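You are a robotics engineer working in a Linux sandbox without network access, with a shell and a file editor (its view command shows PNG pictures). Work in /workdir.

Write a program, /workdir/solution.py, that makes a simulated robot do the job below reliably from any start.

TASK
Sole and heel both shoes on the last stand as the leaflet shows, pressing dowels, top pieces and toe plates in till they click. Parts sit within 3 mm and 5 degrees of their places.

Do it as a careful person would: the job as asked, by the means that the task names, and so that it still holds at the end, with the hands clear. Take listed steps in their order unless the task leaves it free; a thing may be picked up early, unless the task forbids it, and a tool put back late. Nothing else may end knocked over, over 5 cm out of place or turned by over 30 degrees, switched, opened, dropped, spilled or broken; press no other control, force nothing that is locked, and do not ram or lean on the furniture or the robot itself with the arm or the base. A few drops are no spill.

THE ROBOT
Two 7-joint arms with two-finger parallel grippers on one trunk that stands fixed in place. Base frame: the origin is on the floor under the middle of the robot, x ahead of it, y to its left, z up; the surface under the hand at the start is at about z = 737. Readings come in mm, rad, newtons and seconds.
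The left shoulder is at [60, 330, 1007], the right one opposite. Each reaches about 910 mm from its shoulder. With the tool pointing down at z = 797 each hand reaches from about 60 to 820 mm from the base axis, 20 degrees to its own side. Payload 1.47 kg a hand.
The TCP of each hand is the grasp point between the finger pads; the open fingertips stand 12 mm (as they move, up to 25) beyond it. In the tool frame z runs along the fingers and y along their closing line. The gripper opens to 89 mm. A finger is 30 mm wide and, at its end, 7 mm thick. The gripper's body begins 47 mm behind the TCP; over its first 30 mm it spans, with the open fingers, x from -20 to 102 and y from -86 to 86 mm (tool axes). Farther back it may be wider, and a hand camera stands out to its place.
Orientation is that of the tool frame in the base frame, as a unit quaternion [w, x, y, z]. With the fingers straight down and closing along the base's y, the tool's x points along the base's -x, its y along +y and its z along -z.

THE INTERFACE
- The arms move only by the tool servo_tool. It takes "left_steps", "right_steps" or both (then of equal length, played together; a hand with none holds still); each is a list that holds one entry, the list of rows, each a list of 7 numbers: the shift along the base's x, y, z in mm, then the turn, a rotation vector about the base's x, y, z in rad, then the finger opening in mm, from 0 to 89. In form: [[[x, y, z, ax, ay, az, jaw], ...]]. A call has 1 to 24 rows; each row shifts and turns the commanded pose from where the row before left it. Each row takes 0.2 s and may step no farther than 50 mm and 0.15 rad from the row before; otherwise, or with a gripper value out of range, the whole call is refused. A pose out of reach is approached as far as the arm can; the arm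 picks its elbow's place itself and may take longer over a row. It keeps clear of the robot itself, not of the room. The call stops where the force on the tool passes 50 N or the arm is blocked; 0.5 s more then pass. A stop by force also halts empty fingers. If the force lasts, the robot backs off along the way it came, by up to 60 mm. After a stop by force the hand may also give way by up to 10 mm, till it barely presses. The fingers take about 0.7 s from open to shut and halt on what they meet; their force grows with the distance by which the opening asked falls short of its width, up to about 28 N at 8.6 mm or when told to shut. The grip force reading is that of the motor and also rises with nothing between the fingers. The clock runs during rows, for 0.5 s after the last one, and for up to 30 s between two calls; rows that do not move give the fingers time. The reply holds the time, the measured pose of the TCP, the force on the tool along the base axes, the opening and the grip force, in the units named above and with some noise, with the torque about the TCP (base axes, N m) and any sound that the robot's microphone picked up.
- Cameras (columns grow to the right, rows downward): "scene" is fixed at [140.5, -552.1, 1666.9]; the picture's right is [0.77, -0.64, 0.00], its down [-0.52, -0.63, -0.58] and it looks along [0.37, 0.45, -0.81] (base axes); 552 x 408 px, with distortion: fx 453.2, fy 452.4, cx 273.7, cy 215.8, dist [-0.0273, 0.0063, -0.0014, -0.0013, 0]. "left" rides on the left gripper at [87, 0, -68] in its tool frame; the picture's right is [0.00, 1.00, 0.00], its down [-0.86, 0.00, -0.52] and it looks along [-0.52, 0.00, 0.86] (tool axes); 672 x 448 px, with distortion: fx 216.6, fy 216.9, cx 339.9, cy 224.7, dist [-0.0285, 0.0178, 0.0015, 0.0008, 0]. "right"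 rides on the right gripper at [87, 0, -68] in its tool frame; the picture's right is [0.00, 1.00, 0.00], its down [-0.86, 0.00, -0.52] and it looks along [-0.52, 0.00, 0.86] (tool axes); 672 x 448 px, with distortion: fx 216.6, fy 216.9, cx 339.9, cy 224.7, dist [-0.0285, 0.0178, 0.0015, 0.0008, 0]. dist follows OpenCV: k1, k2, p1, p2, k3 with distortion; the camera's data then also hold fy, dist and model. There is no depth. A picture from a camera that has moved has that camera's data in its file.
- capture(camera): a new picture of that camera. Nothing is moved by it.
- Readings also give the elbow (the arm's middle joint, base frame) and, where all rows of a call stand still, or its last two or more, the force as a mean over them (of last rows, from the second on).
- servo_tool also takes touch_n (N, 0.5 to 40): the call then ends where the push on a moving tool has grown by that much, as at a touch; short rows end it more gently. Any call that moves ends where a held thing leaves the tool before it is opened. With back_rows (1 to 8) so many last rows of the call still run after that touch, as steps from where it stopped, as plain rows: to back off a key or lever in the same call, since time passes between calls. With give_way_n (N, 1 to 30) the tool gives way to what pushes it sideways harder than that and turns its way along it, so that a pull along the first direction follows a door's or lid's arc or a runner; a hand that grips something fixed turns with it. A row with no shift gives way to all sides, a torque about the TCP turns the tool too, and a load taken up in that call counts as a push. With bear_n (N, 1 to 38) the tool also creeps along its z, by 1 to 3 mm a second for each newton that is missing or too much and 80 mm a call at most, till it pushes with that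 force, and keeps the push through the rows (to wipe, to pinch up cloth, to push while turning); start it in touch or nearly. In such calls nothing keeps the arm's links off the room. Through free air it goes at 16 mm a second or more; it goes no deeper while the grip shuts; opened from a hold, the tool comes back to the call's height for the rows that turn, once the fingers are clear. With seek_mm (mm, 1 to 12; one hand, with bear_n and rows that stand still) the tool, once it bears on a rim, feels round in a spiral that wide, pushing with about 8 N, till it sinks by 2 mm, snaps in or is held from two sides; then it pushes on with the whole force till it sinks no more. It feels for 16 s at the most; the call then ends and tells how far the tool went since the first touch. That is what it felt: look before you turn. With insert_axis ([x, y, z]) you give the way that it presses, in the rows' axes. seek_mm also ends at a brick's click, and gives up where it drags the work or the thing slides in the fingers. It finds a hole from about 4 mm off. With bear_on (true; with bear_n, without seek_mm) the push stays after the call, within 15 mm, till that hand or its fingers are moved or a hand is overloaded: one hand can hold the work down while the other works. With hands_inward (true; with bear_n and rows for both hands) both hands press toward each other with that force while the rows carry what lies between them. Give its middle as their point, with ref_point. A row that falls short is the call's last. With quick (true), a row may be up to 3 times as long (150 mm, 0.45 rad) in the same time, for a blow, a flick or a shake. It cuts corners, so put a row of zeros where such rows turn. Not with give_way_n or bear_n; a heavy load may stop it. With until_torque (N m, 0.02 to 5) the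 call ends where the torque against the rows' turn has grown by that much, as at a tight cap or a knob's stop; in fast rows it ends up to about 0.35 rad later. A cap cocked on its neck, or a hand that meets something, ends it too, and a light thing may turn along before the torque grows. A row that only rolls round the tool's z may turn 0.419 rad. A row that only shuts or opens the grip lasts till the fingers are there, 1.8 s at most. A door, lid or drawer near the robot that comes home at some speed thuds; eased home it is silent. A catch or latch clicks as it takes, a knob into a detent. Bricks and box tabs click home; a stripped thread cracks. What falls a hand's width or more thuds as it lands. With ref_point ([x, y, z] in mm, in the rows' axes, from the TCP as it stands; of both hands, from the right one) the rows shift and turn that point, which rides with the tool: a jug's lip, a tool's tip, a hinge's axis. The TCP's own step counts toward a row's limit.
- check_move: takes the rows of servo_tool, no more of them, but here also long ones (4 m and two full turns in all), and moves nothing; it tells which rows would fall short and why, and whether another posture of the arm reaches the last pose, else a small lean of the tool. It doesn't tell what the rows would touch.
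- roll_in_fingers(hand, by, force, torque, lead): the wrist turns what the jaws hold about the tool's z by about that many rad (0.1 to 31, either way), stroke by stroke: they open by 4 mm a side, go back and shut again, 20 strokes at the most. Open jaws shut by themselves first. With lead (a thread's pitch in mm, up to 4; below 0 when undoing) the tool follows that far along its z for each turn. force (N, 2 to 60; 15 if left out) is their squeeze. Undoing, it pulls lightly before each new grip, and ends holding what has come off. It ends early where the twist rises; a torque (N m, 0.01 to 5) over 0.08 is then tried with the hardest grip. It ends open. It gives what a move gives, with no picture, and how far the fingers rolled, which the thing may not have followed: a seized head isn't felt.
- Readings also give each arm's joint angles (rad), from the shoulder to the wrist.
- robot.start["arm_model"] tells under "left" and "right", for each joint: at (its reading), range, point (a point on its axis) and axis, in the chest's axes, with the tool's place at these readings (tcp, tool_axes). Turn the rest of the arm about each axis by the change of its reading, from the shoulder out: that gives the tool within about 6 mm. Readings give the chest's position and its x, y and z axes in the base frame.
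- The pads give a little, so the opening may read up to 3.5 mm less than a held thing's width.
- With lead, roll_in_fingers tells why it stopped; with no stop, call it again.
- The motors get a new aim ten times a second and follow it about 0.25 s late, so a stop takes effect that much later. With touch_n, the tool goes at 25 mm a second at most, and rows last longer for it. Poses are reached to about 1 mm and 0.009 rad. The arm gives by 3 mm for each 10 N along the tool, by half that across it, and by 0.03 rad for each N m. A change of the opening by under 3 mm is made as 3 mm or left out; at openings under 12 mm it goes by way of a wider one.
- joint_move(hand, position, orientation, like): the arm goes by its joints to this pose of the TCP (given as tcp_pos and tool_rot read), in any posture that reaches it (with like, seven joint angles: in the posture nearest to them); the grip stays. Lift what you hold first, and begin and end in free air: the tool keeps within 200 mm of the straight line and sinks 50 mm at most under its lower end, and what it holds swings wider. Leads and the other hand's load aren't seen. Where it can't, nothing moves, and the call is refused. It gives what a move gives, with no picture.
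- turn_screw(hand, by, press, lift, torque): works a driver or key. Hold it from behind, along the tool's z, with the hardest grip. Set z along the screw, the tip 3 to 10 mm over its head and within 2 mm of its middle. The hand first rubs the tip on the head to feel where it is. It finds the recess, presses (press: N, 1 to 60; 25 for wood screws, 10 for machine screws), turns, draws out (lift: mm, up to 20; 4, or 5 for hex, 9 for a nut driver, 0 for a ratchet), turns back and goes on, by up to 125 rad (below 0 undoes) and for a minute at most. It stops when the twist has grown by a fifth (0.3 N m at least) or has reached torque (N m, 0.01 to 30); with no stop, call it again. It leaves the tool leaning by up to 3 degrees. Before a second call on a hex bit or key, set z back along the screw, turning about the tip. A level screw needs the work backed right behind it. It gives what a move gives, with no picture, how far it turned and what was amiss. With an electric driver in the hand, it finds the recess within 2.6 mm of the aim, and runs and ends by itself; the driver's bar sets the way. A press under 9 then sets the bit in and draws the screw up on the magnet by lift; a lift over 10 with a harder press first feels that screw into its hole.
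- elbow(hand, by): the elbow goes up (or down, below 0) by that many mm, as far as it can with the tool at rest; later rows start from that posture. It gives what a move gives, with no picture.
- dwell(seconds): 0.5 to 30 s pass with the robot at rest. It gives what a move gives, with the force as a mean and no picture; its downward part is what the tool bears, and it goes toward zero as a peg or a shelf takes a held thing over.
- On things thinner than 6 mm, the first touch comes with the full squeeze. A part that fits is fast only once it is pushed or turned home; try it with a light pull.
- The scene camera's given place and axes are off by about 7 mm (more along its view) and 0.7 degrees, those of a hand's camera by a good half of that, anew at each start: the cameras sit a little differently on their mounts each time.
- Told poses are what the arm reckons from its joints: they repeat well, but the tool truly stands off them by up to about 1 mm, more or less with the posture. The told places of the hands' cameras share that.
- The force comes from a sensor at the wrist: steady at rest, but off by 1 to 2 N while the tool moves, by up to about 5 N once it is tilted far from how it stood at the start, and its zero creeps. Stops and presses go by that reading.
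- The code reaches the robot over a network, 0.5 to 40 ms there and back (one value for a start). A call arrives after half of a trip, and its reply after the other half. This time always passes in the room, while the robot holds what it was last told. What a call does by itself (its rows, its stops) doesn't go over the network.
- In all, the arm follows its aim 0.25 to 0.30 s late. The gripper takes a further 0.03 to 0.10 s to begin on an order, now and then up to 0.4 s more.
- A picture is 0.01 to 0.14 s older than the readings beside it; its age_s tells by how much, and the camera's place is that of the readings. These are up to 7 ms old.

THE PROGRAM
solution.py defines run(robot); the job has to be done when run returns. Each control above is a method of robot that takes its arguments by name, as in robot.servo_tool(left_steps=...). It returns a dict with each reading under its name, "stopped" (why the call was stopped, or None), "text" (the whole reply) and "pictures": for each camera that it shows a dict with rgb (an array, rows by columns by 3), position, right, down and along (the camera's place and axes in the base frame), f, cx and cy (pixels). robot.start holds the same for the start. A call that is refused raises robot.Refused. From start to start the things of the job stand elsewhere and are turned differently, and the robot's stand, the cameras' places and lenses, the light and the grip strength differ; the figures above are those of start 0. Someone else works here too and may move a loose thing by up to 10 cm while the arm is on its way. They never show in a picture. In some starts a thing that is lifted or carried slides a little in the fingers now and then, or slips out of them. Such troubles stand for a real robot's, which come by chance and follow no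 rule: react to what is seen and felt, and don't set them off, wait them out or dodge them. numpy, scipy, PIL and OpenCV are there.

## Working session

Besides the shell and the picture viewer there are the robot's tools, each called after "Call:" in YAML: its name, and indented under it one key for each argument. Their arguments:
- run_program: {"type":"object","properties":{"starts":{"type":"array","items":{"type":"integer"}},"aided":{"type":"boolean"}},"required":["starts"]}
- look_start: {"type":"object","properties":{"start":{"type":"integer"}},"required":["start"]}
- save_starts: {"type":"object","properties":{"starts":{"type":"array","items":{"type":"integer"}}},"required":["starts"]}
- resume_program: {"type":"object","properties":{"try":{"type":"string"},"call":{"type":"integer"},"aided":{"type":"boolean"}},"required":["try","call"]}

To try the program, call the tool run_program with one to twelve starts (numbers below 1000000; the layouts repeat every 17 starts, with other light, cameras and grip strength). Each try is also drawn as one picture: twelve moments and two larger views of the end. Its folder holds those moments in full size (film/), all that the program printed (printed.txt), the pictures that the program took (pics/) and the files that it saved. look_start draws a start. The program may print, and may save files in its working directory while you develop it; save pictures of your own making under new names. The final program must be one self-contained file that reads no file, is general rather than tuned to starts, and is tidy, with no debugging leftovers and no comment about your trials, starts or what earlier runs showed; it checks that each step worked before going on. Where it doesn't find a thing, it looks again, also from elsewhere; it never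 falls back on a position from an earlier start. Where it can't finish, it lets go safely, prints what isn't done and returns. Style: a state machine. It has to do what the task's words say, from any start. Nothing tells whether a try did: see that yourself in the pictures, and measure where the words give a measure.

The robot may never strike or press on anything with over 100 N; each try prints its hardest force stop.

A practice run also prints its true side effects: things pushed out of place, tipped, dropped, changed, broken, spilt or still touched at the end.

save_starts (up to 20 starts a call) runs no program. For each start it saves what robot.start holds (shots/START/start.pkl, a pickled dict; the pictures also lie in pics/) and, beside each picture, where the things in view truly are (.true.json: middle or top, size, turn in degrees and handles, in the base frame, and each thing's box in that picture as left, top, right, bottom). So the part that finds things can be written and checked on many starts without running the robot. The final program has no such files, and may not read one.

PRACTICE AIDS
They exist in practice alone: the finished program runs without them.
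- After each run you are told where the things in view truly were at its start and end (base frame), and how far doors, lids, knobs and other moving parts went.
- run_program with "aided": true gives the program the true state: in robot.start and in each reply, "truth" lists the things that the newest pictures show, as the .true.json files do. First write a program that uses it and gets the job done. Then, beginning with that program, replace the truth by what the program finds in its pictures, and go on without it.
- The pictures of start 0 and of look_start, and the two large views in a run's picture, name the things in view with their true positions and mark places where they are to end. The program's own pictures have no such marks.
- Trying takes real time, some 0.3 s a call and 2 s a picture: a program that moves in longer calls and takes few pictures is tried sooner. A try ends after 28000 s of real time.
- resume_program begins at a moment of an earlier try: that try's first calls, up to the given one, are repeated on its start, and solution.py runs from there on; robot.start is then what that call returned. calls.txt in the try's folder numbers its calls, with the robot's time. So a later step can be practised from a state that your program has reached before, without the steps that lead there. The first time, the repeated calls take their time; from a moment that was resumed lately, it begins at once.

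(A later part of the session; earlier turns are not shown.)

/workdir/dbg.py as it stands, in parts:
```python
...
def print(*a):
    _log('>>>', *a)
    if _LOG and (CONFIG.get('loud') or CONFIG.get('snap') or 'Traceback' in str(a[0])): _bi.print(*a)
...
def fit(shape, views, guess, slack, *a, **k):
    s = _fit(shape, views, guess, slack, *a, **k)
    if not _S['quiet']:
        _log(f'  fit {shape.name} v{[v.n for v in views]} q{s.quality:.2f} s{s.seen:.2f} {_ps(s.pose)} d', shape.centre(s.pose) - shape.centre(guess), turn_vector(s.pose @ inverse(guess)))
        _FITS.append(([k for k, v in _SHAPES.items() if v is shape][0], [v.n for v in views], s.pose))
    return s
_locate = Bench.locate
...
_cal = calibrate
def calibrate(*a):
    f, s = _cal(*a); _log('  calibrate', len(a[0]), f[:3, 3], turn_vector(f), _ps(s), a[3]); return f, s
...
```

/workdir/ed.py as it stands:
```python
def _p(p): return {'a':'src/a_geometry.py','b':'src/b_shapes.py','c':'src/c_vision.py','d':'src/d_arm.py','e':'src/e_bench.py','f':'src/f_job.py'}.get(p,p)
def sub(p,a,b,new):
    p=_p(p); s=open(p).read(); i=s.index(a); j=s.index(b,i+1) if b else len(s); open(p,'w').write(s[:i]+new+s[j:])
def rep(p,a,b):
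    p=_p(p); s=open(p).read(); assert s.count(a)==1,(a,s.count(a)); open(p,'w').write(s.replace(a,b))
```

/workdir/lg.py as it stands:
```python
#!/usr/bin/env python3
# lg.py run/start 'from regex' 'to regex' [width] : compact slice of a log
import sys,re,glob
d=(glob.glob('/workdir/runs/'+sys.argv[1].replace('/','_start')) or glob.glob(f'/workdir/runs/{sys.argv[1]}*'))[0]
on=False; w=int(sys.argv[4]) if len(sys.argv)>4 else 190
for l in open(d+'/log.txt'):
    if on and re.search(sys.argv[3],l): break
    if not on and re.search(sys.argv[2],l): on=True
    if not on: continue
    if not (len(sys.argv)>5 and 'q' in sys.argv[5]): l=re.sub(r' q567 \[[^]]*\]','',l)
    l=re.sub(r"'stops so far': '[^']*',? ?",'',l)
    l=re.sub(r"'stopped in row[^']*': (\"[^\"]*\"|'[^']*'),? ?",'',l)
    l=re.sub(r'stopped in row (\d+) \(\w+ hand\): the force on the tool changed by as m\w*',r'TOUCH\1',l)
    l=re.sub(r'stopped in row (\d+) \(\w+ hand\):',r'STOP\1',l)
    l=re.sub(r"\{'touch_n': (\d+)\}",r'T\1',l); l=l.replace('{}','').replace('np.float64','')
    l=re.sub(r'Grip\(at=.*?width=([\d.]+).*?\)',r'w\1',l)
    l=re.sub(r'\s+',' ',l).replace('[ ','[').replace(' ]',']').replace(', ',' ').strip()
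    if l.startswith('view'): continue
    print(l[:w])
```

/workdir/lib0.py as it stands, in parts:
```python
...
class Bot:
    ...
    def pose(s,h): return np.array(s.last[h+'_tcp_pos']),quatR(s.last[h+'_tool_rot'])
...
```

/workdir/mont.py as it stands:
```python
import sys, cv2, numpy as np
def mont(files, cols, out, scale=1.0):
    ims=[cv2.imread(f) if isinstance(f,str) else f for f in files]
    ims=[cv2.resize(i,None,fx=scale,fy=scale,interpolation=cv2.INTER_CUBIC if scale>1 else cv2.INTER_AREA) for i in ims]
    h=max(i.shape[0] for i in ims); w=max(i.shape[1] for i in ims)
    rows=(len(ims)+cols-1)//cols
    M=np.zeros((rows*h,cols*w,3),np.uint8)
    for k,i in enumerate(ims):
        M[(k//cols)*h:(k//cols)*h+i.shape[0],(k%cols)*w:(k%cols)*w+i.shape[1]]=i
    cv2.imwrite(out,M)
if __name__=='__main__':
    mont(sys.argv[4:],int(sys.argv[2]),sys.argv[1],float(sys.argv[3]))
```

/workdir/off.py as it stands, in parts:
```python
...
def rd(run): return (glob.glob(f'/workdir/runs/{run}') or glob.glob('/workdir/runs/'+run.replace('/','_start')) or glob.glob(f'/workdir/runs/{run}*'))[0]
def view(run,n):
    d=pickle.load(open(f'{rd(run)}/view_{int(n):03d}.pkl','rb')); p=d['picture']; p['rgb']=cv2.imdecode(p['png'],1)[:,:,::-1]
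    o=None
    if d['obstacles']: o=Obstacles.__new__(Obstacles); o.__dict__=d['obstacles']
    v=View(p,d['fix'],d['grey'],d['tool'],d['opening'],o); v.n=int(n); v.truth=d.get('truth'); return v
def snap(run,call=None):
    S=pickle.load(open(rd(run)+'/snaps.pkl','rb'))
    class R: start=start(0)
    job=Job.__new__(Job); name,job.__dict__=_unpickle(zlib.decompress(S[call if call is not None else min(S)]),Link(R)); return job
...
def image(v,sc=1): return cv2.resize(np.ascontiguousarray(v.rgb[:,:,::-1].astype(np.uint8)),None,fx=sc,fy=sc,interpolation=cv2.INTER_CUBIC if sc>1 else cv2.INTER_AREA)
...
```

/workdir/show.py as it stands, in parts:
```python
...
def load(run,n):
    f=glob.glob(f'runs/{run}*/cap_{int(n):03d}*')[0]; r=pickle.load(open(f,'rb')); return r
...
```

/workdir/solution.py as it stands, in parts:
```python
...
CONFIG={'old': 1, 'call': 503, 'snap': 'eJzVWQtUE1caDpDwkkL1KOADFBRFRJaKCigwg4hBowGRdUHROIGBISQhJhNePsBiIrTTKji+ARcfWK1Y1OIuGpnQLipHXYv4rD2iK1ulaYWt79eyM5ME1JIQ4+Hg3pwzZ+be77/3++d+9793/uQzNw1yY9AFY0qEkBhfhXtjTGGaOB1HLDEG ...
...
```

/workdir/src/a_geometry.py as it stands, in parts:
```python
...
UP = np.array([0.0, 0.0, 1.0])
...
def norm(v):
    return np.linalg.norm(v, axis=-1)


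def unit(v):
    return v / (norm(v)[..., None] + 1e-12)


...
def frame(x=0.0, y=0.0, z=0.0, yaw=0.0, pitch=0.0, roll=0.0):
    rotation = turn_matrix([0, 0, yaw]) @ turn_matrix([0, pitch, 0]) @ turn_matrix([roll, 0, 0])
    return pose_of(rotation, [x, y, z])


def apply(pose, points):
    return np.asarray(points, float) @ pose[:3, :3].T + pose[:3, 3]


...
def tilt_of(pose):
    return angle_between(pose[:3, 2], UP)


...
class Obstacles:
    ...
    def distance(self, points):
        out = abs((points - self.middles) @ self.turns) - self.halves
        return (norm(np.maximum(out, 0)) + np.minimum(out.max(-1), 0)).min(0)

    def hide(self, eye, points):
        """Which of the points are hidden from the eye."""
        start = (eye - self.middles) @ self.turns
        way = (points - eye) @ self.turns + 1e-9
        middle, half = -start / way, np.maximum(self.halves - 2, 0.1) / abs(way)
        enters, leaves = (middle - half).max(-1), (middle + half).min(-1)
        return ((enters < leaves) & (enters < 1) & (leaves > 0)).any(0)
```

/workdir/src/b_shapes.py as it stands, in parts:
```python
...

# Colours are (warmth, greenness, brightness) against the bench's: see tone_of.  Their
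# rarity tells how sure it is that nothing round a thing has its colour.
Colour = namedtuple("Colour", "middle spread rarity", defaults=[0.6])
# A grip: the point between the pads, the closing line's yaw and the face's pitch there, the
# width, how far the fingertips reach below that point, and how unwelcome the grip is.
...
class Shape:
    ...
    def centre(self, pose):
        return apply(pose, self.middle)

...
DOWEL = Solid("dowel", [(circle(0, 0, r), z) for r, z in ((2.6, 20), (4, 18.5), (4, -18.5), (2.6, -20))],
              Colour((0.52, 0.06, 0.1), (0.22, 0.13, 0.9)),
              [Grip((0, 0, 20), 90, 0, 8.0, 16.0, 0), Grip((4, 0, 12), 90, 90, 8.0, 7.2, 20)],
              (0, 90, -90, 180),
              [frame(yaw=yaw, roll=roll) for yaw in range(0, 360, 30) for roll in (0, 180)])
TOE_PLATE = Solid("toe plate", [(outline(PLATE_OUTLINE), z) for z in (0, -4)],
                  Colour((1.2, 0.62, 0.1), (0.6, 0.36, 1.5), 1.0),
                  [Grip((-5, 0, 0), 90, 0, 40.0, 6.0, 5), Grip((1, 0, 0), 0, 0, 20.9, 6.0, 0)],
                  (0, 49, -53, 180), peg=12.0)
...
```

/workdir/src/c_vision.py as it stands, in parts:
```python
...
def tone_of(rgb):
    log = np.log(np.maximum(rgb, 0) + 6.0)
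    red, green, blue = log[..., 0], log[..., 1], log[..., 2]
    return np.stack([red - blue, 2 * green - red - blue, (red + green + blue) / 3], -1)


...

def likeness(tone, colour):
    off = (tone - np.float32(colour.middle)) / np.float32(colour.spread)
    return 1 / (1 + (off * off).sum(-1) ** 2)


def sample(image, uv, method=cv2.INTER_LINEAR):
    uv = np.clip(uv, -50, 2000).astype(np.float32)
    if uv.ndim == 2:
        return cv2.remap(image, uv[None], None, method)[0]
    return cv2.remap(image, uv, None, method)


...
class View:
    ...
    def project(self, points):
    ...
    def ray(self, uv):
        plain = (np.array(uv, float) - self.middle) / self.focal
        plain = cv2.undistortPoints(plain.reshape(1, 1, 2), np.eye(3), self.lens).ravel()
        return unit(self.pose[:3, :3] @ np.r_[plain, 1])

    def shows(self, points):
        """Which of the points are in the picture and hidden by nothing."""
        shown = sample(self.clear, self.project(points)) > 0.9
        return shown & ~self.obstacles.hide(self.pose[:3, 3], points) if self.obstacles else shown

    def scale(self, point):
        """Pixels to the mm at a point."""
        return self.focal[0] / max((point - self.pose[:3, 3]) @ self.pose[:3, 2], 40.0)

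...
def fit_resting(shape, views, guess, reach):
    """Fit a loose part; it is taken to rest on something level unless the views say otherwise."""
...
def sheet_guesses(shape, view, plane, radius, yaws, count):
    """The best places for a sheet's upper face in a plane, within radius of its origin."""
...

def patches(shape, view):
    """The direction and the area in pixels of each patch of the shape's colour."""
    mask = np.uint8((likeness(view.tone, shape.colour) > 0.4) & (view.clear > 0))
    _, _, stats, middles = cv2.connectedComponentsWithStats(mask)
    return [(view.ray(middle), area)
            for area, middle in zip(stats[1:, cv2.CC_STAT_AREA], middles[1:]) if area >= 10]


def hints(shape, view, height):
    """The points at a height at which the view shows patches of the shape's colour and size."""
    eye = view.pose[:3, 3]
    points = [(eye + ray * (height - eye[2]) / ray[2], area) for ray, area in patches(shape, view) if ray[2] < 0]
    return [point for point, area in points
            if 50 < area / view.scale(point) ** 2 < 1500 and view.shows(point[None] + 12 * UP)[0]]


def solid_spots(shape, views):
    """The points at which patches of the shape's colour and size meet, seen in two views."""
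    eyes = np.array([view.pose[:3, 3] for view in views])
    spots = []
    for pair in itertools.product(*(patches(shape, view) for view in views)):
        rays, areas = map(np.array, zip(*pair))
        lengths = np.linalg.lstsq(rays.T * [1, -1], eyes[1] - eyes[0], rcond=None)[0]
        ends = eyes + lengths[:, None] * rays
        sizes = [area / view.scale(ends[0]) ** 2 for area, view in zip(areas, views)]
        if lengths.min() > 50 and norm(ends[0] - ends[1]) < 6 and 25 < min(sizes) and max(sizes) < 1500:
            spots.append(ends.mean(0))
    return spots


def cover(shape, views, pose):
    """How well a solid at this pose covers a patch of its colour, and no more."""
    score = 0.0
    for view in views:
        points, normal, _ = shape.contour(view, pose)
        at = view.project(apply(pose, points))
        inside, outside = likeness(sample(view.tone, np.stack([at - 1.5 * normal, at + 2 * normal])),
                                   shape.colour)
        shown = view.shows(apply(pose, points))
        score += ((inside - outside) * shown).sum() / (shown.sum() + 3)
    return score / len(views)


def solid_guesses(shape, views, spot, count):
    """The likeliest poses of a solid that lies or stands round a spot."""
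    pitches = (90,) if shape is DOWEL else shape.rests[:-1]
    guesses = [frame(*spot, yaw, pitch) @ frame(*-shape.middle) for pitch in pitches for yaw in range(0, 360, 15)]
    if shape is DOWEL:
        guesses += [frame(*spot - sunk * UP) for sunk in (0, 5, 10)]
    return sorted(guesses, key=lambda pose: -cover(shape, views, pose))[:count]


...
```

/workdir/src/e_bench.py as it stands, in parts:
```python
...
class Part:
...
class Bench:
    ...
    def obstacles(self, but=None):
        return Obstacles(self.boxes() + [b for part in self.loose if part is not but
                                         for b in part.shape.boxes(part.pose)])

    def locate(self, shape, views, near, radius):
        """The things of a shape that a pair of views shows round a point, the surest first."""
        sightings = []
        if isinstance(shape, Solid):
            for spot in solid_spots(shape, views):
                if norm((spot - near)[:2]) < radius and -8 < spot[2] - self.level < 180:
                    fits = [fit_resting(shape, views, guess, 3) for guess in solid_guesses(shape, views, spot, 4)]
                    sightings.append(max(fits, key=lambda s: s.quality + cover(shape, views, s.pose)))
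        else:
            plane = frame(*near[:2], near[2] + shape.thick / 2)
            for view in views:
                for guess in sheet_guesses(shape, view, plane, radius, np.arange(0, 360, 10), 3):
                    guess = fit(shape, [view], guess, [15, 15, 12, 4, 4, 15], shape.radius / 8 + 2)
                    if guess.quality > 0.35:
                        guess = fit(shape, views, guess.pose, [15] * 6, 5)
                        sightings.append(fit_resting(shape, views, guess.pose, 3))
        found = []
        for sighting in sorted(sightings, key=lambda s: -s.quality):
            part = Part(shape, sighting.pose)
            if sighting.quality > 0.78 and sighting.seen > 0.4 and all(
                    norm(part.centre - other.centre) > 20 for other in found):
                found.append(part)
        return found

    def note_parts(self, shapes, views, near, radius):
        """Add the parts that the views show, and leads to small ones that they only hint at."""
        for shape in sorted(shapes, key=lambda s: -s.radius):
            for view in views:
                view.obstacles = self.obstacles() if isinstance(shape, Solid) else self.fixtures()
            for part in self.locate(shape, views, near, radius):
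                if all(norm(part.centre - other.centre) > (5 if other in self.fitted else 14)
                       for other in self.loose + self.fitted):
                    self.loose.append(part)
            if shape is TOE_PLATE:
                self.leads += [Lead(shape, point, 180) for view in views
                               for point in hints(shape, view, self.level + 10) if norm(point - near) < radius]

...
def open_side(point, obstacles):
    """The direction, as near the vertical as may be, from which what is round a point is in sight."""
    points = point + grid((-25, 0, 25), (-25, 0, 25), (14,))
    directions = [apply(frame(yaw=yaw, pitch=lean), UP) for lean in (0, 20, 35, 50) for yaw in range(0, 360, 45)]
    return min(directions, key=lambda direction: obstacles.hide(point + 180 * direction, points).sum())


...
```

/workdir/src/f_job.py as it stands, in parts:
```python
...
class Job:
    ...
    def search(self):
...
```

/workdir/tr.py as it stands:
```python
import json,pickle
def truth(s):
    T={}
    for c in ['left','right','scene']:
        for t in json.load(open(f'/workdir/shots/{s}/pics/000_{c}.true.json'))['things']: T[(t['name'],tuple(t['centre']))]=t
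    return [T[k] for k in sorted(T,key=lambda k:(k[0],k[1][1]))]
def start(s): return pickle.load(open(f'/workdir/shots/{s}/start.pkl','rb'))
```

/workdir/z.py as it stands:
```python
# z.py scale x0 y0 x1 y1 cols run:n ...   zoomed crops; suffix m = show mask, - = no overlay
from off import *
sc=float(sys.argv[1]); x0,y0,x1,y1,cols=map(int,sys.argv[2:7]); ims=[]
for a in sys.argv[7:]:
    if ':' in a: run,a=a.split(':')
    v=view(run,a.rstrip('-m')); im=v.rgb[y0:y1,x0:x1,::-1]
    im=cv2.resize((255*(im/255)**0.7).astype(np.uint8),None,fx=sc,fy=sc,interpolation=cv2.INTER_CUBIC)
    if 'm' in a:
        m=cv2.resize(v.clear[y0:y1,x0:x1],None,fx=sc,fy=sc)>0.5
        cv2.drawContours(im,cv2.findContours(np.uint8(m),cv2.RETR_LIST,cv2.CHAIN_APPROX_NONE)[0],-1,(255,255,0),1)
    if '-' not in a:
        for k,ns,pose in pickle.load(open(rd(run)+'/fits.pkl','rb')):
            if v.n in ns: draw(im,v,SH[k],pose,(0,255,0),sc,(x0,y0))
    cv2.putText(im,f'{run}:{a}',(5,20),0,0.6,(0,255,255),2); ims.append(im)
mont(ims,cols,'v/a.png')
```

Call:
resume_program:
  try: "013_start2"
  call: 503

```text
start 2: the program ran to its end; ended at 1404 s after 250 calls; force stops 1, the hardest at 57 N; side effects: none; picture: runs/019_start2/film.png
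truly, at the start (base frame, mm): steel shank middle [447.0, -523.0, 763.0], turned 8.0 degrees; cork filler middle [505.0, -451.0, 763.0], turned 8.0 degrees; leather sole middle [477.0, -266.0, 771.0], turned 8.0 degrees; dark heel lift middle [390.0, -379.0, 764.0], turned 8.0 degrees; pale heel lift middle [588.0, -351.0, 764.0], turned 8.0 degrees; dark heel lift middle [489.0, -365.0, 764.0], turned 8.0 degrees; steel shank middle [416.0, 408.0, 763.0], turned 10.0 degrees; cork filler middle [493.0, 358.0, 763.0], turned 10.0 degrees; leather sole middle [524.0, 174.0, 771.0], turned 10.0 degrees; dark heel lift middle [406.0, 254.0, 764.0], turned 10.0 degrees; pale heel lift middle [603.0, 289.0, 764.0], turned 10.0 degrees; dark heel lift middle [505.0, 272.0, 764.0], turned 10.0 degrees; heel dowel middle [538.0, -508.0, 772.0], turned 8.0 degrees; heel dowel middle [583.0, -502.0, 772.0], turned 8.0 degrees; rubber top piece middle [403.0, -466.0, 765.0], turned 8.0 degrees; toe plate middle [633.0, -524.0, 748.0], turned -65.0 degrees
truly, at the end (base frame, mm): leather sole middle [502.0, -103.0, 877.0], turned 1.0 degrees; dark heel lift middle [414.0, -106.0, 887.0], turned 2.0 degrees; pale heel lift middle [414.0, -106.0, 881.0], turned 2.0 degrees; dark heel lift middle [413.0, -106.0, 875.0], turned 2.0 degrees; leather sole middle [498.0, 17.0, 877.0], turned 2.0 degrees; dark heel lift middle [410.0, 14.0, 887.0], turned 1.0 degrees; pale heel lift middle [410.0, 14.0, 881.0], turned 1.0 degrees; dark heel lift middle [410.0, 14.0, 875.0], turned 2.0 degrees; rubber top piece middle [413.0, -106.0, 895.0], turned 2.0 degrees; toe plate middle [610.0, -105.0, 883.0], turned 1.0 degrees; rubber top piece middle [410.0, 14.0, 896.0], turned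 0.0 degrees; toe plate middle [558.0, 21.0, 895.0], turned -133.0 degrees; parts board middle [492.0, -373.0, 759.0], turned -82.0 degrees; parts board middle [505.0, 280.0, 759.0], turned -80.0 degrees; wax tin middle [382.0, -662.0, 756.0], turned -88.0 degrees
Setback: the toe plate is not where it was
HOLD l 100 40.0 (1, 0, -40) via
Setback: the toe plate is not where it was
Setback: there is no way to take the toe plate
HOLD l 125 40.0 (1, 180, 48) via
Setback: there is no way to take the toe plate
Setback: there is no way to take the toe plate
HOLD l 50 20.9 (1, 180, 0) via
HOLD l 50 20.9 (1, 180, 0) via
HOLD l 50 20.9 (1, 180, 0) via
HOLD l 50 20.9 (1, 180, 0) via
Not done: toe plate (left shoe)
calls 753 pics 80 real 1260
```

```bash
cd /workdir && ./lg.py 019/2 'HOLD l 100' 'HOLD l 50' 175 | grep -v '^== \(find\|recover\|carry\)' | awk 'length>3' | cut -c1-170 | sed 's/toe plate left //; s/ real [0-9]*//' | head -75
```

```text
>>> HOLD l 100 40.0 (1 0 -40) via
#512 t947 l 7 [56.37 15.54 -35.06] j53 -> [743.9 166.5 827.4] F [0.3 0.3 0.2] o 52.8 g 0.0
fit toe plate v[5] q0.77 s0.66 [716.72 135.22 740.67] yaw -88.1 tilt 131.1 d [-0.81 -0.46 0.35] [-0.09 0.14 -0.68]
#514 t949 l 7 [-27.71 -47.71 -42.46] j53 -> [715.7 118.3 784.8] F [0.1 0.1 0.1] o 52.8 g 0.1
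fit toe plate v[5 6] q0.81 s0.63 [716.75 135.79 739.57] yaw -88.5 tilt 133.2 d [0.06 0.6 -1.01] [-2.17 1.03 0.78]
>>> Setback: the toe plate is not where it was
== search [19] call 515
#516 t951 l 4 [-4.84 40.29 79.61] j89 -> [710.9 158.9 864.4] F [-0.1 0.0 0.4] o 88.8 g 0.1
#518 t954 l 12 [-31.04 20.64 -13.86] j89 -> [680.1 179.4 850.2] F [0.2 0.8 0.5] o 88.8 g 0.1
locate toe plate v[7 8] 0.0s
== search [19] call 519
#520 t956 l 6 [0.86 -3.51 93.9] j89 -> [680.7 175.4 944.7] F [0.0 0.7 0.1] o 88.8 g 0.2
#522 t958 l 11 [-0.1 -43.13 4.01] j89 -> [681.2 132.4 948.2] F [-0.2 0.4 0.1] o 88.8 g 0.0
locate toe plate v[9 10] 0.0s
== search [19] call 523
#524 t964 l 21 [-311.1 197.5 83.94] j89 -> [368.3 330.8 1031.3] F [0.0 0.1 -0.4] o 88.8 g 0.0
#525 t968 r 21 [262.02 -166.56 -187.81] j89 -> [631.3 -495.1 842.4] F [1.1 1.9 -0.2] o 88.8 g 0.0
#527 t974 r 24 [-10.91 -49.74 0.79] j89 -> [619.3 -545.2 842.3] F [-0.9 0.2 -0.3] o 88.8 g 0.1
#528 t975 r 3 [-0.91 -4.14 0.07] j89 -> [618.4 -549.6 842.8] F [-0.6 0.1 -0.1] o 88.8 g 0.1
locate toe plate v[11 12] 0.2s
== search [19] call 529
#530 t978 r 11 [-21.04 -190.05 0.62] j89 -> [597.1 -739.6 843.8] F [-0.4 0.0 -0.5] o 88.8 g 0.1
#532 t981 r 11 [-47.58 12.48 -18.98] j89 -> [549.1 -727.3 824.3] F [-2.2 0.9 0.8] o 88.8 g 0.0
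locate toe plate v[13 14] 2.4s
== search [19] call 533
#534 t986 r 7 [-19.88 -3.19 18.37] j89 -> [529.9 -730.7 843.8] F [-0.4 0.9 0.2] o 88.8 g 0.1
#536 t988 r 7 [-32.6 -3.25 -19.56] j89 -> [497.5 -733.6 823.1] F [-2.2 0.9 1.2] o 88.8 g 0.1
locate toe plate v[15 16] 5.4s [605.28 -830.31 742.69] yaw -98.1 tilt 49.0
== plan [19] call 537
>>> Setback: there is no way to take the toe plate
== search [19] call 537
#538 t996 r 7 [46.42 -105.93 -20.87] j89 -> [543.6 -839.2 801.6] F [-2.0 0.9 0.9] o 88.8 g 0.0
#540 t998 r 7 [31.18 -2.18 20.11] j89 -> [574.6 -841.4 822.2] F [-0.3 0.6 0.5] o 88.8 g 0.1
locate toe plate v[17 18] 3.1s
== search [19] call 541
#542 t1006 r 24 [-163.6 409.04 167.95] j89 -> [411.5 -433.3 990.6] F [0.5 0.9 -0.5] o 88.8 g 0.1
#543 t1008 r 7 [-40.9 102.26 41.99] j89 -> [370.4 -331.8 1032.8] F [0.6 0.8 -0.5] o 88.8 g 0.0
#544 t1014 l 23 [318.35 -177.32 -170.] j89 -> [688.0 152.1 862.6] F [0.0 0.7 -0.2] o 88.8 g 0.1
#546 t1018 l 17 [-5.51 -20.57 -0.75] j89 -> [683.1 130.5 862.5] F [-0.3 0.1 0.0] o 88.8 g 0.0
locate toe plate v[19 20] 0.2s [717.42 136.05 739.83] yaw -86.9 tilt 131.0
== plan [19] call 547
== approach [19] call 547
plan left cost 125 w40.0 (True 180 48) pick [717.16 125.03 765.76] yaw 91.7 tilt 178.4 put [568.39 31.42 912.55] yaw 46.8 tilt 132.0
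>>> HOLD l 125 40.0 (1 180 48) via
#548 t1021 l 11 [49.11 -35.8 -41.31] j53 -> [732.1 95.9 820.9] F [-0.1 0.4 -0.2] o 52.8 g 0.1
fit toe plate v[21] q0.87 s0.64 [717.15 134.55 739.76] yaw -86.3 tilt 131.1 d [-0.25 -1.5 -0.06] [-0.12 -0.06 0.48]
#550 t1023 l 5 [-15.6 27.37 -35.19] j53 -> [716.1 122.4 785.8] F [0.0 0.4 0.0] o 52.8 g 0.1
fit toe plate v[21 22] q0.81 s0.71 [717.32 133.23 740.68] yaw -87.0 tilt 142.0 d [0.16 -1.18 1.33] [-10.85 -0.11 -0.24]
== grasp [19] call 551
#552 t1025 l 6 [0.78 4.6 -17.53] j53 T5 -> [717.3 128.3 768.4] F [0.2 0.6 -0.2] o 52.8 g 0.0
#553 t1026 l 3 [-0.15 -0.57 -0.1] j53 T5 -> [717.4 127.0 768.9] F [0.3 0.3 -0.3] o 52.8 g 0.0
#554 t1027 l 3 [-0.21 0.21 -0.4] j53 T5 -> [717.1 127.4 768.5] F [0.0 0.6 1.0] o 53.2 g 0.5
#555 t1029 l 5 [0. 0. 0.] j28 -> [717.3 127.0 770.5] F [-0.7 0.3 3.4] o 40.0 g 27.6
#556 t1030 l 5 [0.26 -0.35 32.27] j28 -> [717.6 126.0 800.2] F [0.2 0.4 -0.1] o 40.0 g 27.7
== stop_over [19] call 556
#557 t1035 l 19 [-149.01 -94.49 142.53] j28 -> [568.8 32.1 943.2] F [0.9 -0.4 0.5] o 40.0 g 27.8
#558 t1036 l 4 [-0.12 -0.36 -10.28] j28 T4 -> [568.6 32.6 932.1] F [0.4 -0.3 0.9] o 40.0 g 27.6
#559 t1038 l 3 [-0. -0.66 0.38] j28 T4 -> [568.1 31.5 933.1] F [0.4 -0.6 0.6] o 40.0 g 28.5
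#560 t1039 l 3 [0.3 0. -0.22] j28 T4 -> [568.5 31.4 932.8] F [0.5 -0.4 0.7] o 40.0 g 27.6
#561 t1042 l 19 [0. 0. -28.] j28 T4 -> [569.2 31.4 918.0] F [0.5 -0.6 1.8] o 40.0 g 27.7 TOUCH13
#562 t1044 l 7 [0. 0. 0.] j53 -> [569.2 31.4 917.9] F [0.4 -0.4 1.2] o 53.6 g 0.1
#563 t1046 l 4 [0. 0. 22.] j53 -> [568.6 31.5 939.9] F [0.9 -0.6 0.7] o 53.6 g 0.0
== search [19] call 563
#564 t1049 l 10 [-41.65 -20.15 22.05] j89 -> [526.8 11.1 962.2] F [-0.1 0.6 -0.1] o 88.4 g 0.0
#566 t1052 l 13 [-18.03 23.05 -10.78] j89 -> [508.9 33.9 951.6] F [-0.2 0.7 0.2] o 88.4 g 0.1
locate toe plate v[23 24] 0.2s [609.86 -103.36 891.78] yaw 1.5 tilt 0.0
== search [19] call 567
#568 t1055 l 10 [104.91 19.17 -26.42] j89 -> [614.0 53.7 924.8] F [0.4 0.3 -0.1] o 88.4 g 0.1
#570 t1057 l 7 [4.87 -42.23 1.94] j89 -> [618.5 11.7 926.8] F [0.4 0.6 0.0] o 88.4 g 0.1
locate toe plate v[25 26] 0.4s
== search [19] call 571
#572 t1059 l 3 [32.27 -8.11 -2.2] j89 -> [650.6 3.4 924.7] F [0.2 0.2 -0.5] o 88.4 g 0.1
#574 t1061 l 7 [30.14 70.77 -43.] j89 -> [680.2 74.5 881.8] F [0.4 0.0 0.2] o 88.4 g 0.0
locate toe plate v[27 28] 0.4s
== search [19] call 575
```

```bash
cd /workdir && python3 z.py 1.5 180 80 500 320 3 019/2:3 4 7 15 16 13 23 24 22
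```

```text
(no output)
```

View /workdir/v/a.png

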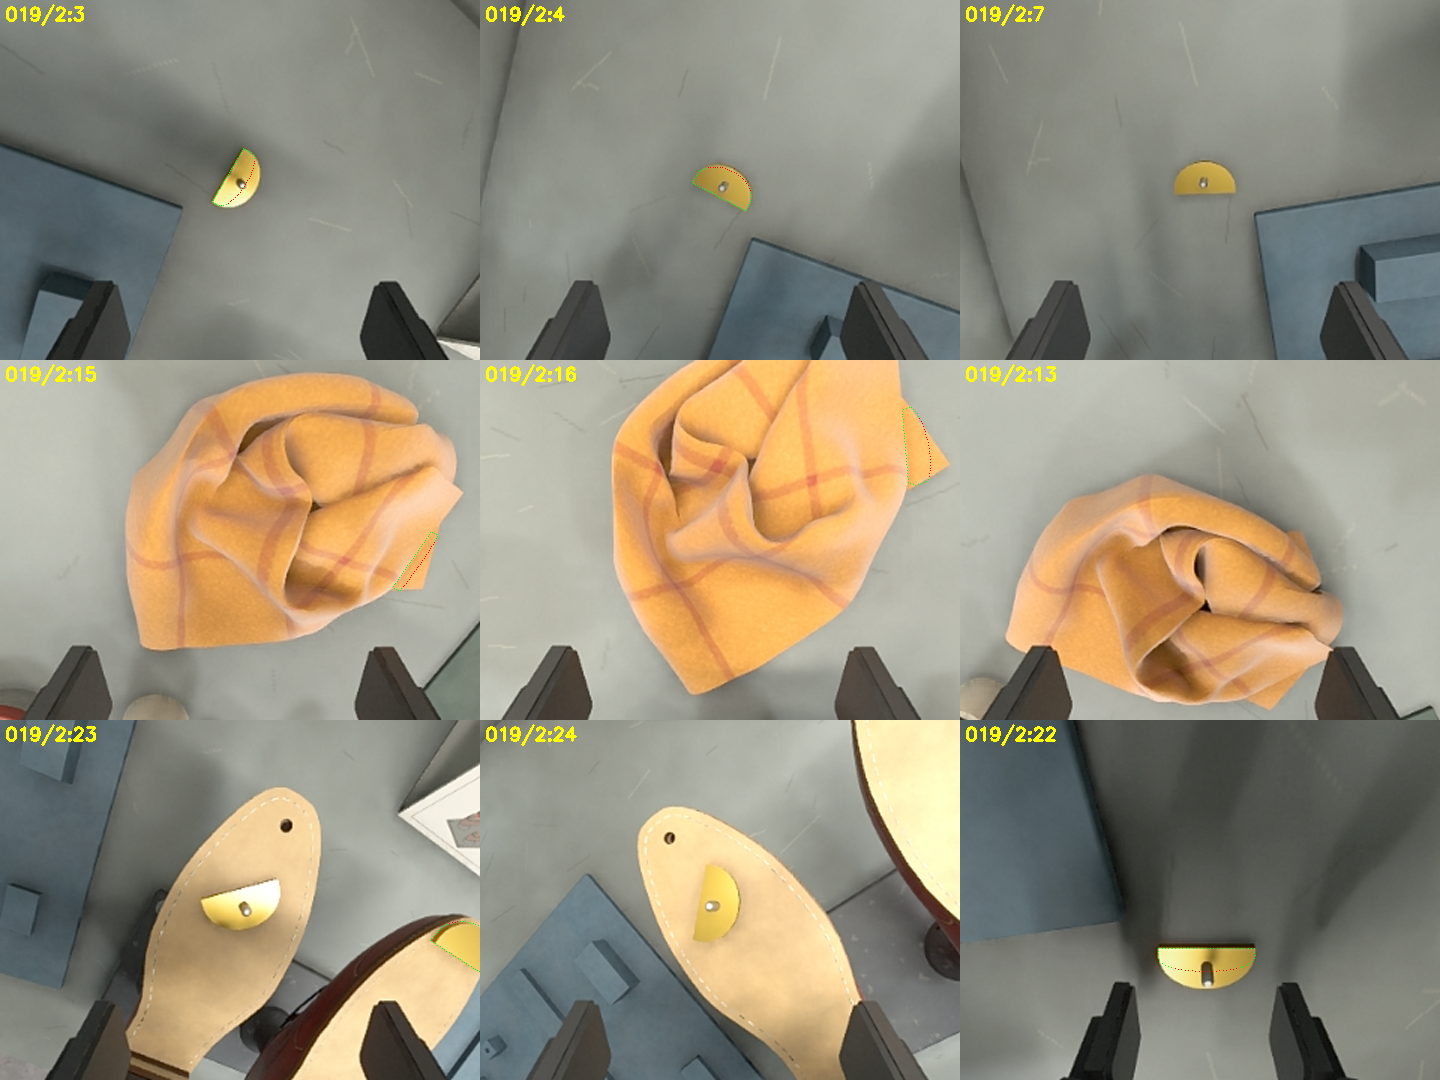

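```bash
cd /workdir && cat > t15.py <<'E'
from off import *
for n,pts in ((23,[(360,190),(352,195),(345,198),(335,200),(325,203),(345,165),(320,240),(420,200)]),(3,[(335,205),(330,210),(340,190),(348,195),(300,150)]),(24,[(340,200),(320,170)]),(22,[(355,235),(345,238),(330,238)])):
    v=view('019/2',n)
    print(n,' | '.join(f'{v.rgb[y,x].astype(int)} {v.tone[y,x]}' for x,y in pts))
E
python3 t15.py; grep 'locate toe' runs/019_start2/log.txt | cut -c19-130 | sed 's/  */ /g' | tr '\n' ';'
```

```text
>>> 23 [254 254 254] [-0.03 -0.12  0.95] | [254 254 245] [ 0.01 -0.08  0.94] | [255 254 225] [0.1  0.   0.91] | [255 255 162] [0.42 0.32 0.8 ] | [255 224  97] [0.9  0.56 0.6 ] | [245 198 131] [0.58 0.07 0.64] | [145 111  68] [0.68 0.09 0.08] | [127 131 120] [ 0.03 -0.01  0.27]
>>> 3 [247 223 105] [0.78 0.5  0.61] | [247 238 132] [0.58 0.41 0.7 ] | [167 129  39] [1.32 0.74 0.01] | [220 173  55] [1.28 0.73 0.29] | [82 86 79] [ 0.    0.01 -0.14]
>>> 24 [254 205  72] [1.15 0.65 0.48] | [253 211 134] [0.58 0.14 0.68]
>>> 22 [177 139  44] [1.27 0.71 0.09] | [140 106  29] [ 1.36  0.74 -0.17] | [243 227 117] [0.67 0.45 0.65]
 v[3, 4] 0.2s [717.51 135.68 740.32] yaw -87.3 tilt 131.0; v[7, 8] 0.0s; v[9, 10] 0.0s; v[11, 12] 0.2s; v[13, 14] 2.4s; v[15, 16] 5.4s [ 605.28 -830.31 742.69] yaw -98.1 tilt 49.0; v[17, 18] 3.1s; v[19, 20] 0.2s [717.42 136.05 739.83] yaw -86.9 tilt 131.0; v[23, 24] 0.2s [ 609.86 -103.36 891.78] yaw 1.5 tilt 0.0; v[25, 26] 0.4s; v[27, 28] 0.4s; v[29, 30] 2.4s; v[31, 32] 0.0s; v[33, 34] 0.0s; v[35, 36] 0.2s; v[37, 38] 2.7s; v[39, 40] 5.2s [ 605.43 -830.66 742.5 ] yaw -99.0 tilt 49.0; v[41, 42] 3.2s; v[43, 44] 0.2s [ 609.78 -103.68 891.57] yaw 1.8 tilt 0.0; v[45, 46] 0.4s [ 599.58 -114.9 880.16] yaw 1.0 tilt 49.1; v[47, 48] 0.4s [ 608.71 -104.73 892.29] yaw 1.4 tilt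 0.0 [560.15 21.84 887.41] yaw -133.9 tilt 180.0; v[51, 52] 0.0s; v[53, 54] 0.2s; v[55, 56] 0.4s; v[57, 58] 0.4s [ 609.07 -104.64 891.9 ] yaw 1.3 tilt 0.0 [559.81 21.82 887.3 ] yaw -133.9 tilt 180.0; v[61, 62] 0.2s [ 609.62 -103.71 891.95] yaw 1.5 tilt 0.0; v[63, 64] 0.4s; v[65, 66] 0.4s [ 608.6 -104.8 891.76] yaw 1.1 tilt 0.0; v[67, 68] 0.4s [ 608.77 -104.95 892.1 ] yaw 1.5 tilt 2.0 [559.97 21.66 887.38] yaw -133.6 tilt 180.0; v[71, 72] 0.2s [ 609.77 -103.5 892.24] yaw 2.0 tilt 0.0; v[73, 74] 0.4s; v[75, 76] 0.4s [ 608.83 -104.66 891.81] yaw 1.3 tilt 0.0; v[77, 78] 0.4s [ 608.87 -104.73 892.13] yaw 1.5 tilt 0.0 [560.24 20.98 887.19] yaw -133.4 tilt 180.0;
```

```bash
cd /workdir && python3 - <<'E'
from ed import *
sub('a','    def hide(self, eye, points):',None,'''    def free_share(self, eye, points):
        """What share of the way from the eye to each point is free; the boxes count as a little smaller."""
        start = (eye - self.middles) @ self.turns
        way = (points - eye) @ self.turns + 1e-9
        middle, half = -start / way, np.maximum(self.halves - 2, 0.1) / abs(way)
        enters, leaves = (middle - half).max(-1), (middle + half).min(-1)
        return np.where((enters < leaves) & (leaves > 0), enters, 1).clip(0, 1).min(0)


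''')
rep('c','''        return shown & ~self.obstacles.hide(self.pose[:3, 3], points) if self.obstacles else shown''',
'''        return shown & (self.obstacles.free_share(self.pose[:3, 3], points) == 1) if self.obstacles else shown''')
rep('e','''obstacles.hide(point + 180 * direction, points).sum())''','''np.sum(obstacles.free_share(point + 180 * direction, points) < 1))''')
sub('c','def likeness','def sample','''def likeness(tone, colour):
    off = (tone - np.float32(colour.middle)) / np.float32(colour.spread)
    like = 1 / (1 + (off * off).sum(-1) ** 2)
    return np.maximum(like, likeness(tone, colour.sheen)) if colour.sheen else like


''')
sub('b','# Colours are','# A grip:','''# Colours are (warmth, greenness, brightness) against the bench's: see tone_of.  The rarity tells
# how sure it is that nothing round a thing has its colour; the sheen is its colour where it shines.
Colour = namedtuple("Colour", "middle spread rarity sheen", defaults=[0.6, None])
''')
rep('b','(0.6, 0.36, 1.5), 1.0)','(0.6, 0.36, 1.5), 1.0, Colour((0.5, 0.38, 0.7), (0.25, 0.12, 0.5)))')
sub('c','def patches','def cover','''def patches(shape, view):
    """Where the lines of sight through the patches of the shape's colour and size meet the bench."""
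    mask = np.uint8((likeness(view.tone, shape.colour) > 0.4) & (view.clear > 0))
    _, _, stats, middles = cv2.connectedComponentsWithStats(mask)
    eye, points = view.pose[:3, 3], []
    for area, middle in zip(stats[1:, cv2.CC_STAT_AREA], middles[1:]):
        if area >= 10:
            way = 800 * view.ray(middle)
            share = view.obstacles.free_share(eye, (eye + way)[None])[0]
            if 0.05 < share < 1 and 35 < area / view.scale(eye + share * way) ** 2 < 1500:
                points.append(eye + share * way)
    return points


def solid_spots(shape, views):
    """Where a solid may be: where its patches meet in the two views, or just over the bench."""
    eyes = np.array([view.pose[:3, 3] for view in views])
    points = [patches(shape, view) for view in views]
    spots = []
    for pair in itertools.product(*points):
        rays = unit(np.array(pair) - eyes)
        lengths = np.linalg.lstsq(rays.T * [1, -1], eyes[1] - eyes[0], rcond=None)[0]
        ends = eyes + lengths[:, None] * rays
        if norm(ends[0] - ends[1]) < 6 and 0 < (ends - pair)[:, 2].max() < 50:
            spots.append(ends.mean(0))
    for eye, hits in zip(eyes, points):
        for point, height in itertools.product(hits, (6, 14)):
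            spot = point + (eye - point) * height / max(eye[2] - point[2], 50)
            if all(norm(spot - other) > 4 for other in spots):
                spots.append(spot)
    return spots


''')
sub('c','def solid_guesses','def calibrate','''def solid_guesses(shape, views, spot):
    """The likeliest poses of a solid round a spot, one for each way in which it can rest."""
    choices = [[frame(*spot - sunk * UP) for sunk in (0, 5, 10)] if shape is DOWEL and not pitch else
               [frame(*spot, yaw, pitch) @ frame(*-shape.middle) for yaw in range(0, 360, 15)]
               for pitch in shape.rests if pitch < 180]
    best = [max(poses, key=lambda pose: cover(shape, views, pose)) for poses in choices]
    return [pose for pose in best if cover(shape, views, pose) > 0.15]


''')
rep('b','(0, 90, -90, 180),','(0, 90, 180, 270),')
sub('e','        sightings = []\n        if isinstance(shape, Solid):','    def note_parts','''        sightings = []
        if isinstance(shape, Solid):
            fixtures = self.fixtures()
            for spot in solid_spots(shape, views):
                for guess in solid_guesses(shape, views, spot) if norm((spot - near)[:2]) < radius else []:
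                    seen = fit_resting(shape, views, guess, 3)
                    body = shape.corners[np.argsort(apply(seen.pose, shape.corners)[:, 2])[
                        len(shape.corners) // 2 if shape is DOWEL else 0:]]
                    if fixtures.distance(apply(seen.pose, body)).min() > -3:
                        sightings.append(seen._replace(
                            quality=seen.quality + 0.4 * (cover(shape, views, seen.pose) - 0.5)))
        else:
            plane = frame(*near[:2], near[2] + shape.thick / 2)
            for view in views:
                for guess in sheet_guesses(shape, view, plane, radius, np.arange(0, 360, 10), 3):
                    guess = fit(shape, [view], guess, [15, 15, 12, 4, 4, 15], shape.radius / 8 + 2)
                    if guess.quality > 0.35:
                        guess = fit(shape, views, guess.pose, [15] * 6, 5)
                        sightings.append(fit_resting(shape, views, guess.pose, 3))
        found = []
        for sighting in sorted(sightings, key=lambda s: -s.quality):
            part = Part(shape, sighting.pose)
            part.q = sighting.quality, sighting.seen  # DEBUG
            if sighting.quality > CONFIG.get('thr', 0.78) and sighting.seen > 0.4 and all(
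                    norm(part.centre - other.centre) > 20 for other in found):
                found.append(part)
        return found

''')
rep('e','''                               for point in hints(shape, view, self.level + 10) if norm(point - near) < radius]''','''                               for point in patches(shape, view) if norm(point - near) < radius]''')
E
cat > t16.py <<'E'
from off import *
import re
ST['quiet']=1; CONFIG['thr']=0.55
import off
def go(run,names=('toe plate','dowel'),lim=99):
    call=0; S=sorted(pickle.load(open(rd(run)+'/snaps.pkl','rb'))); k=0
    for l in open(rd(run)+'/log.txt'):
        m=re.search(r'call (\d+)',l)
        if m: call=int(m[1])
        m=re.match(r'  locate (.*) v\[(\d+), (\d+)\]',l)
        if m and m[1] in names:
            k+=1
            if k>lim: break
            b=snap(run,min(s for s in S+[S[-1]] if s>=min(call,S[-1]))).bench; sh=TOE_PLATE if 'toe' in m[1] else DOWEL
            b.loose=[p for p in b.loose if not isinstance(p.shape,Solid)]
            V=[view(run,m[2]),view(run,m[3])]
            for v in V: v.obstacles=b.obstacles()
            t=time.time(); R=off._locate(b,sh,V,(V[0].pose[:3,3]+V[1].pose[:3,3])/2,330)
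            print(run,m[1][:3],m[2],f'{time.time()-t:.1f}s',*[f'({p.centre[0]:.0f},{p.centre[1]:.0f},{p.centre[2]-b.level:.0f} t{tilt_of(p.pose):.0f} q{p.q[0]:.2f} c{cover(sh,V,p.pose):.2f} s{p.q[1]:.1f})' for p in R])
if __name__=='__main__':
    go('019/2',lim=19); CONFIG['old']=1
    for r in ('013/0','013/1','013/2','013/3','013/6'): go(r,lim=4)
E
python3 t16.py
```

```text
>>> 019/2 toe 3 0.6s (718,131,5 t180 q1.06 c0.72 s1.0)
>>> 019/2 toe 7 0.4s
>>> 019/2 toe 9 0.6s
>>> 019/2 toe 11 0.7s
>>> 019/2 toe 13 4.9s
>>> 019/2 toe 15 7.0s
>>> 019/2 toe 17 5.4s
>>> 019/2 toe 19 0.6s (717,132,5 t180 q1.07 c0.74 s1.0)
>>> 019/2 toe 23 1.5s (611,-103,148 t0 q1.02 c0.77 s1.0) (560,22,147 t180 q0.77 c0.60 s1.0)
>>> 019/2 toe 25 1.2s (610,-104,148 t0 q0.88 c0.46 s0.9) (559,22,148 t0 q0.72 c0.49 s1.0)
>>> 019/2 toe 27 1.1s (561,22,149 t4 q0.72 c0.31 s1.0)
>>> 019/2 toe 29 4.6s
>>> 019/2 toe 31 0.0s
>>> 019/2 toe 33 0.2s
>>> 019/2 toe 35 0.8s
>>> 019/2 toe 37 4.7s
>>> 019/2 toe 39 7.0s
>>> 019/2 toe 41 6.0s
>>> 019/2 toe 43 1.0s
>>> 013/0 toe 5 0.6s (600,500,15 t0 q1.02 c0.69 s1.0)
>>> 013/0 dow 5 1.0s (629,438,31 t0 q1.09 c0.83 s0.6) (584,442,31 t0 q1.06 c0.79 s0.6) (546,367,28 t0 q0.63 c0.21 s0.7)
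>>> 013/0 toe 11 0.8s (608,-422,9 t49 q0.81 c0.33 s1.0)
>>> 013/0 dow 11 3.7s (516,-396,20 t0 q0.94 c0.59 s0.5) (470,-392,21 t0 q0.89 c0.63 s0.5)
>>> 013/1 toe 5 0.3s (490,287,21 t0 q1.05 c0.70 s1.0)
>>> 013/1 dow 5 1.1s (482,514,27 t0 q1.07 c0.79 s0.6) (528,517,26 t3 q1.06 c0.82 s0.6)
>>> 013/1 toe 11 0.8s (362,-416,15 t0 q1.01 c0.63 s0.8)
>>> 013/1 dow 11 3.6s (483,-321,19 t0 q0.94 c0.52 s0.5) (438,-320,21 t6 q0.89 c0.57 s0.5) (651,-368,69 t90 q0.71 c0.26 s0.5) (646,-338,84 t90 q0.65 c0.24 s0.5)
>>> 013/2 toe 5 0.5s (670,56,15 t0 q1.00 c0.71 s0.8)
>>> 013/2 dow 5 0.8s (551,430,32 t0 q1.08 c0.82 s0.7) (506,423,30 t0 q1.02 c0.76 s0.4)
>>> 013/2 toe 11 0.8s (636,-528,10 t49 q0.90 c0.39 s1.0)
>>> 013/2 dow 11 3.2s (539,-511,21 t0 q0.99 c0.67 s0.5) (584,-504,21 t0 q0.94 c0.52 s0.5) (722,-242,44 t19 q0.63 c0.29 s0.4) (744,-162,146 t90 q0.62 c0.25 s0.5)
>>> 013/3 toe 5 0.5s (622,142,14 t0 q1.06 c0.73 s1.0)
>>> 013/3 dow 5 1.0s (550,507,30 t0 q1.08 c0.82 s0.7) (507,492,29 t0 q1.08 c0.80 s0.6)
>>> 013/3 toe 11 0.5s
>>> 013/3 dow 11 3.2s (589,-398,21 t0 q0.97 c0.58 s0.5) (633,-390,30 t0 q0.86 c0.54 s0.7) (758,-350,70 t11 q0.64 c0.17 s0.5) (746,-232,44 t12 q0.57 c0.23 s0.4)
>>> 013/6 toe 5 0.7s (578,624,8 t0 q0.98 c0.59 s0.7)
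>>> 013/6 dow 5 0.7s (668,552,29 t0 q1.09 c0.83 s0.6) (624,545,30 t0 q1.07 c0.80 s0.6)
>>> 013/6 toe 11 0.5s (820,110,6 t0 q0.87 c0.34 s0.5)
>>> 013/6 dow 11 2.8s (736,-310,20 t0 q0.94 c0.49 s0.5) (690,-311,21 t0 q0.87 c0.49 s0.5) (899,-284,74 t89 q0.65 c0.27 s0.5) (900,-260,84 t88 q0.60 c0.23 s0.5) (889,-169,46 t11 q0.59 c0.24 s0.5)
```

```bash
cd /workdir && grep 'locate dowel' runs/013_start0/log.txt; python3 z.py 3 270 150 410 250 3 019/2:8- 9- 10- 25- 26- 43-; cp v/a.png v/b.png; python3 - <<'E'
from off import *
ims=[]
for n in (11,12,5):
    v=view('013/0',n); c=v.project(np.array([495,-391,770.] if n>6 else [606,440,770.])).astype(int)
    ims.append(cv2.resize(image(v)[c[1]-30:c[1]+30,c[0]-42:c[0]+42],None,fx=5,fy=5,interpolation=cv2.INTER_CUBIC))
cv2.imwrite('v/a.png',np.vstack([cv2.imread('v/b.png'),np.hstack(ims)]))
E
```

```text
  locate dowel v[5, 6] 0.6s [629.16 437.9  766.02] yaw -0.5 tilt 0.0 [584.04 442.19 766.76] yaw -0.3 tilt 0.0 [550.32 385.85 740.52] yaw -0.3 tilt 0.0
  locate dowel v[11, 12] 3.4s [ 515.84 -393.23  764.68] yaw -1.9 tilt 0.4 [ 471.   -390.11  764.92] yaw -1.6 tilt 0.0
```

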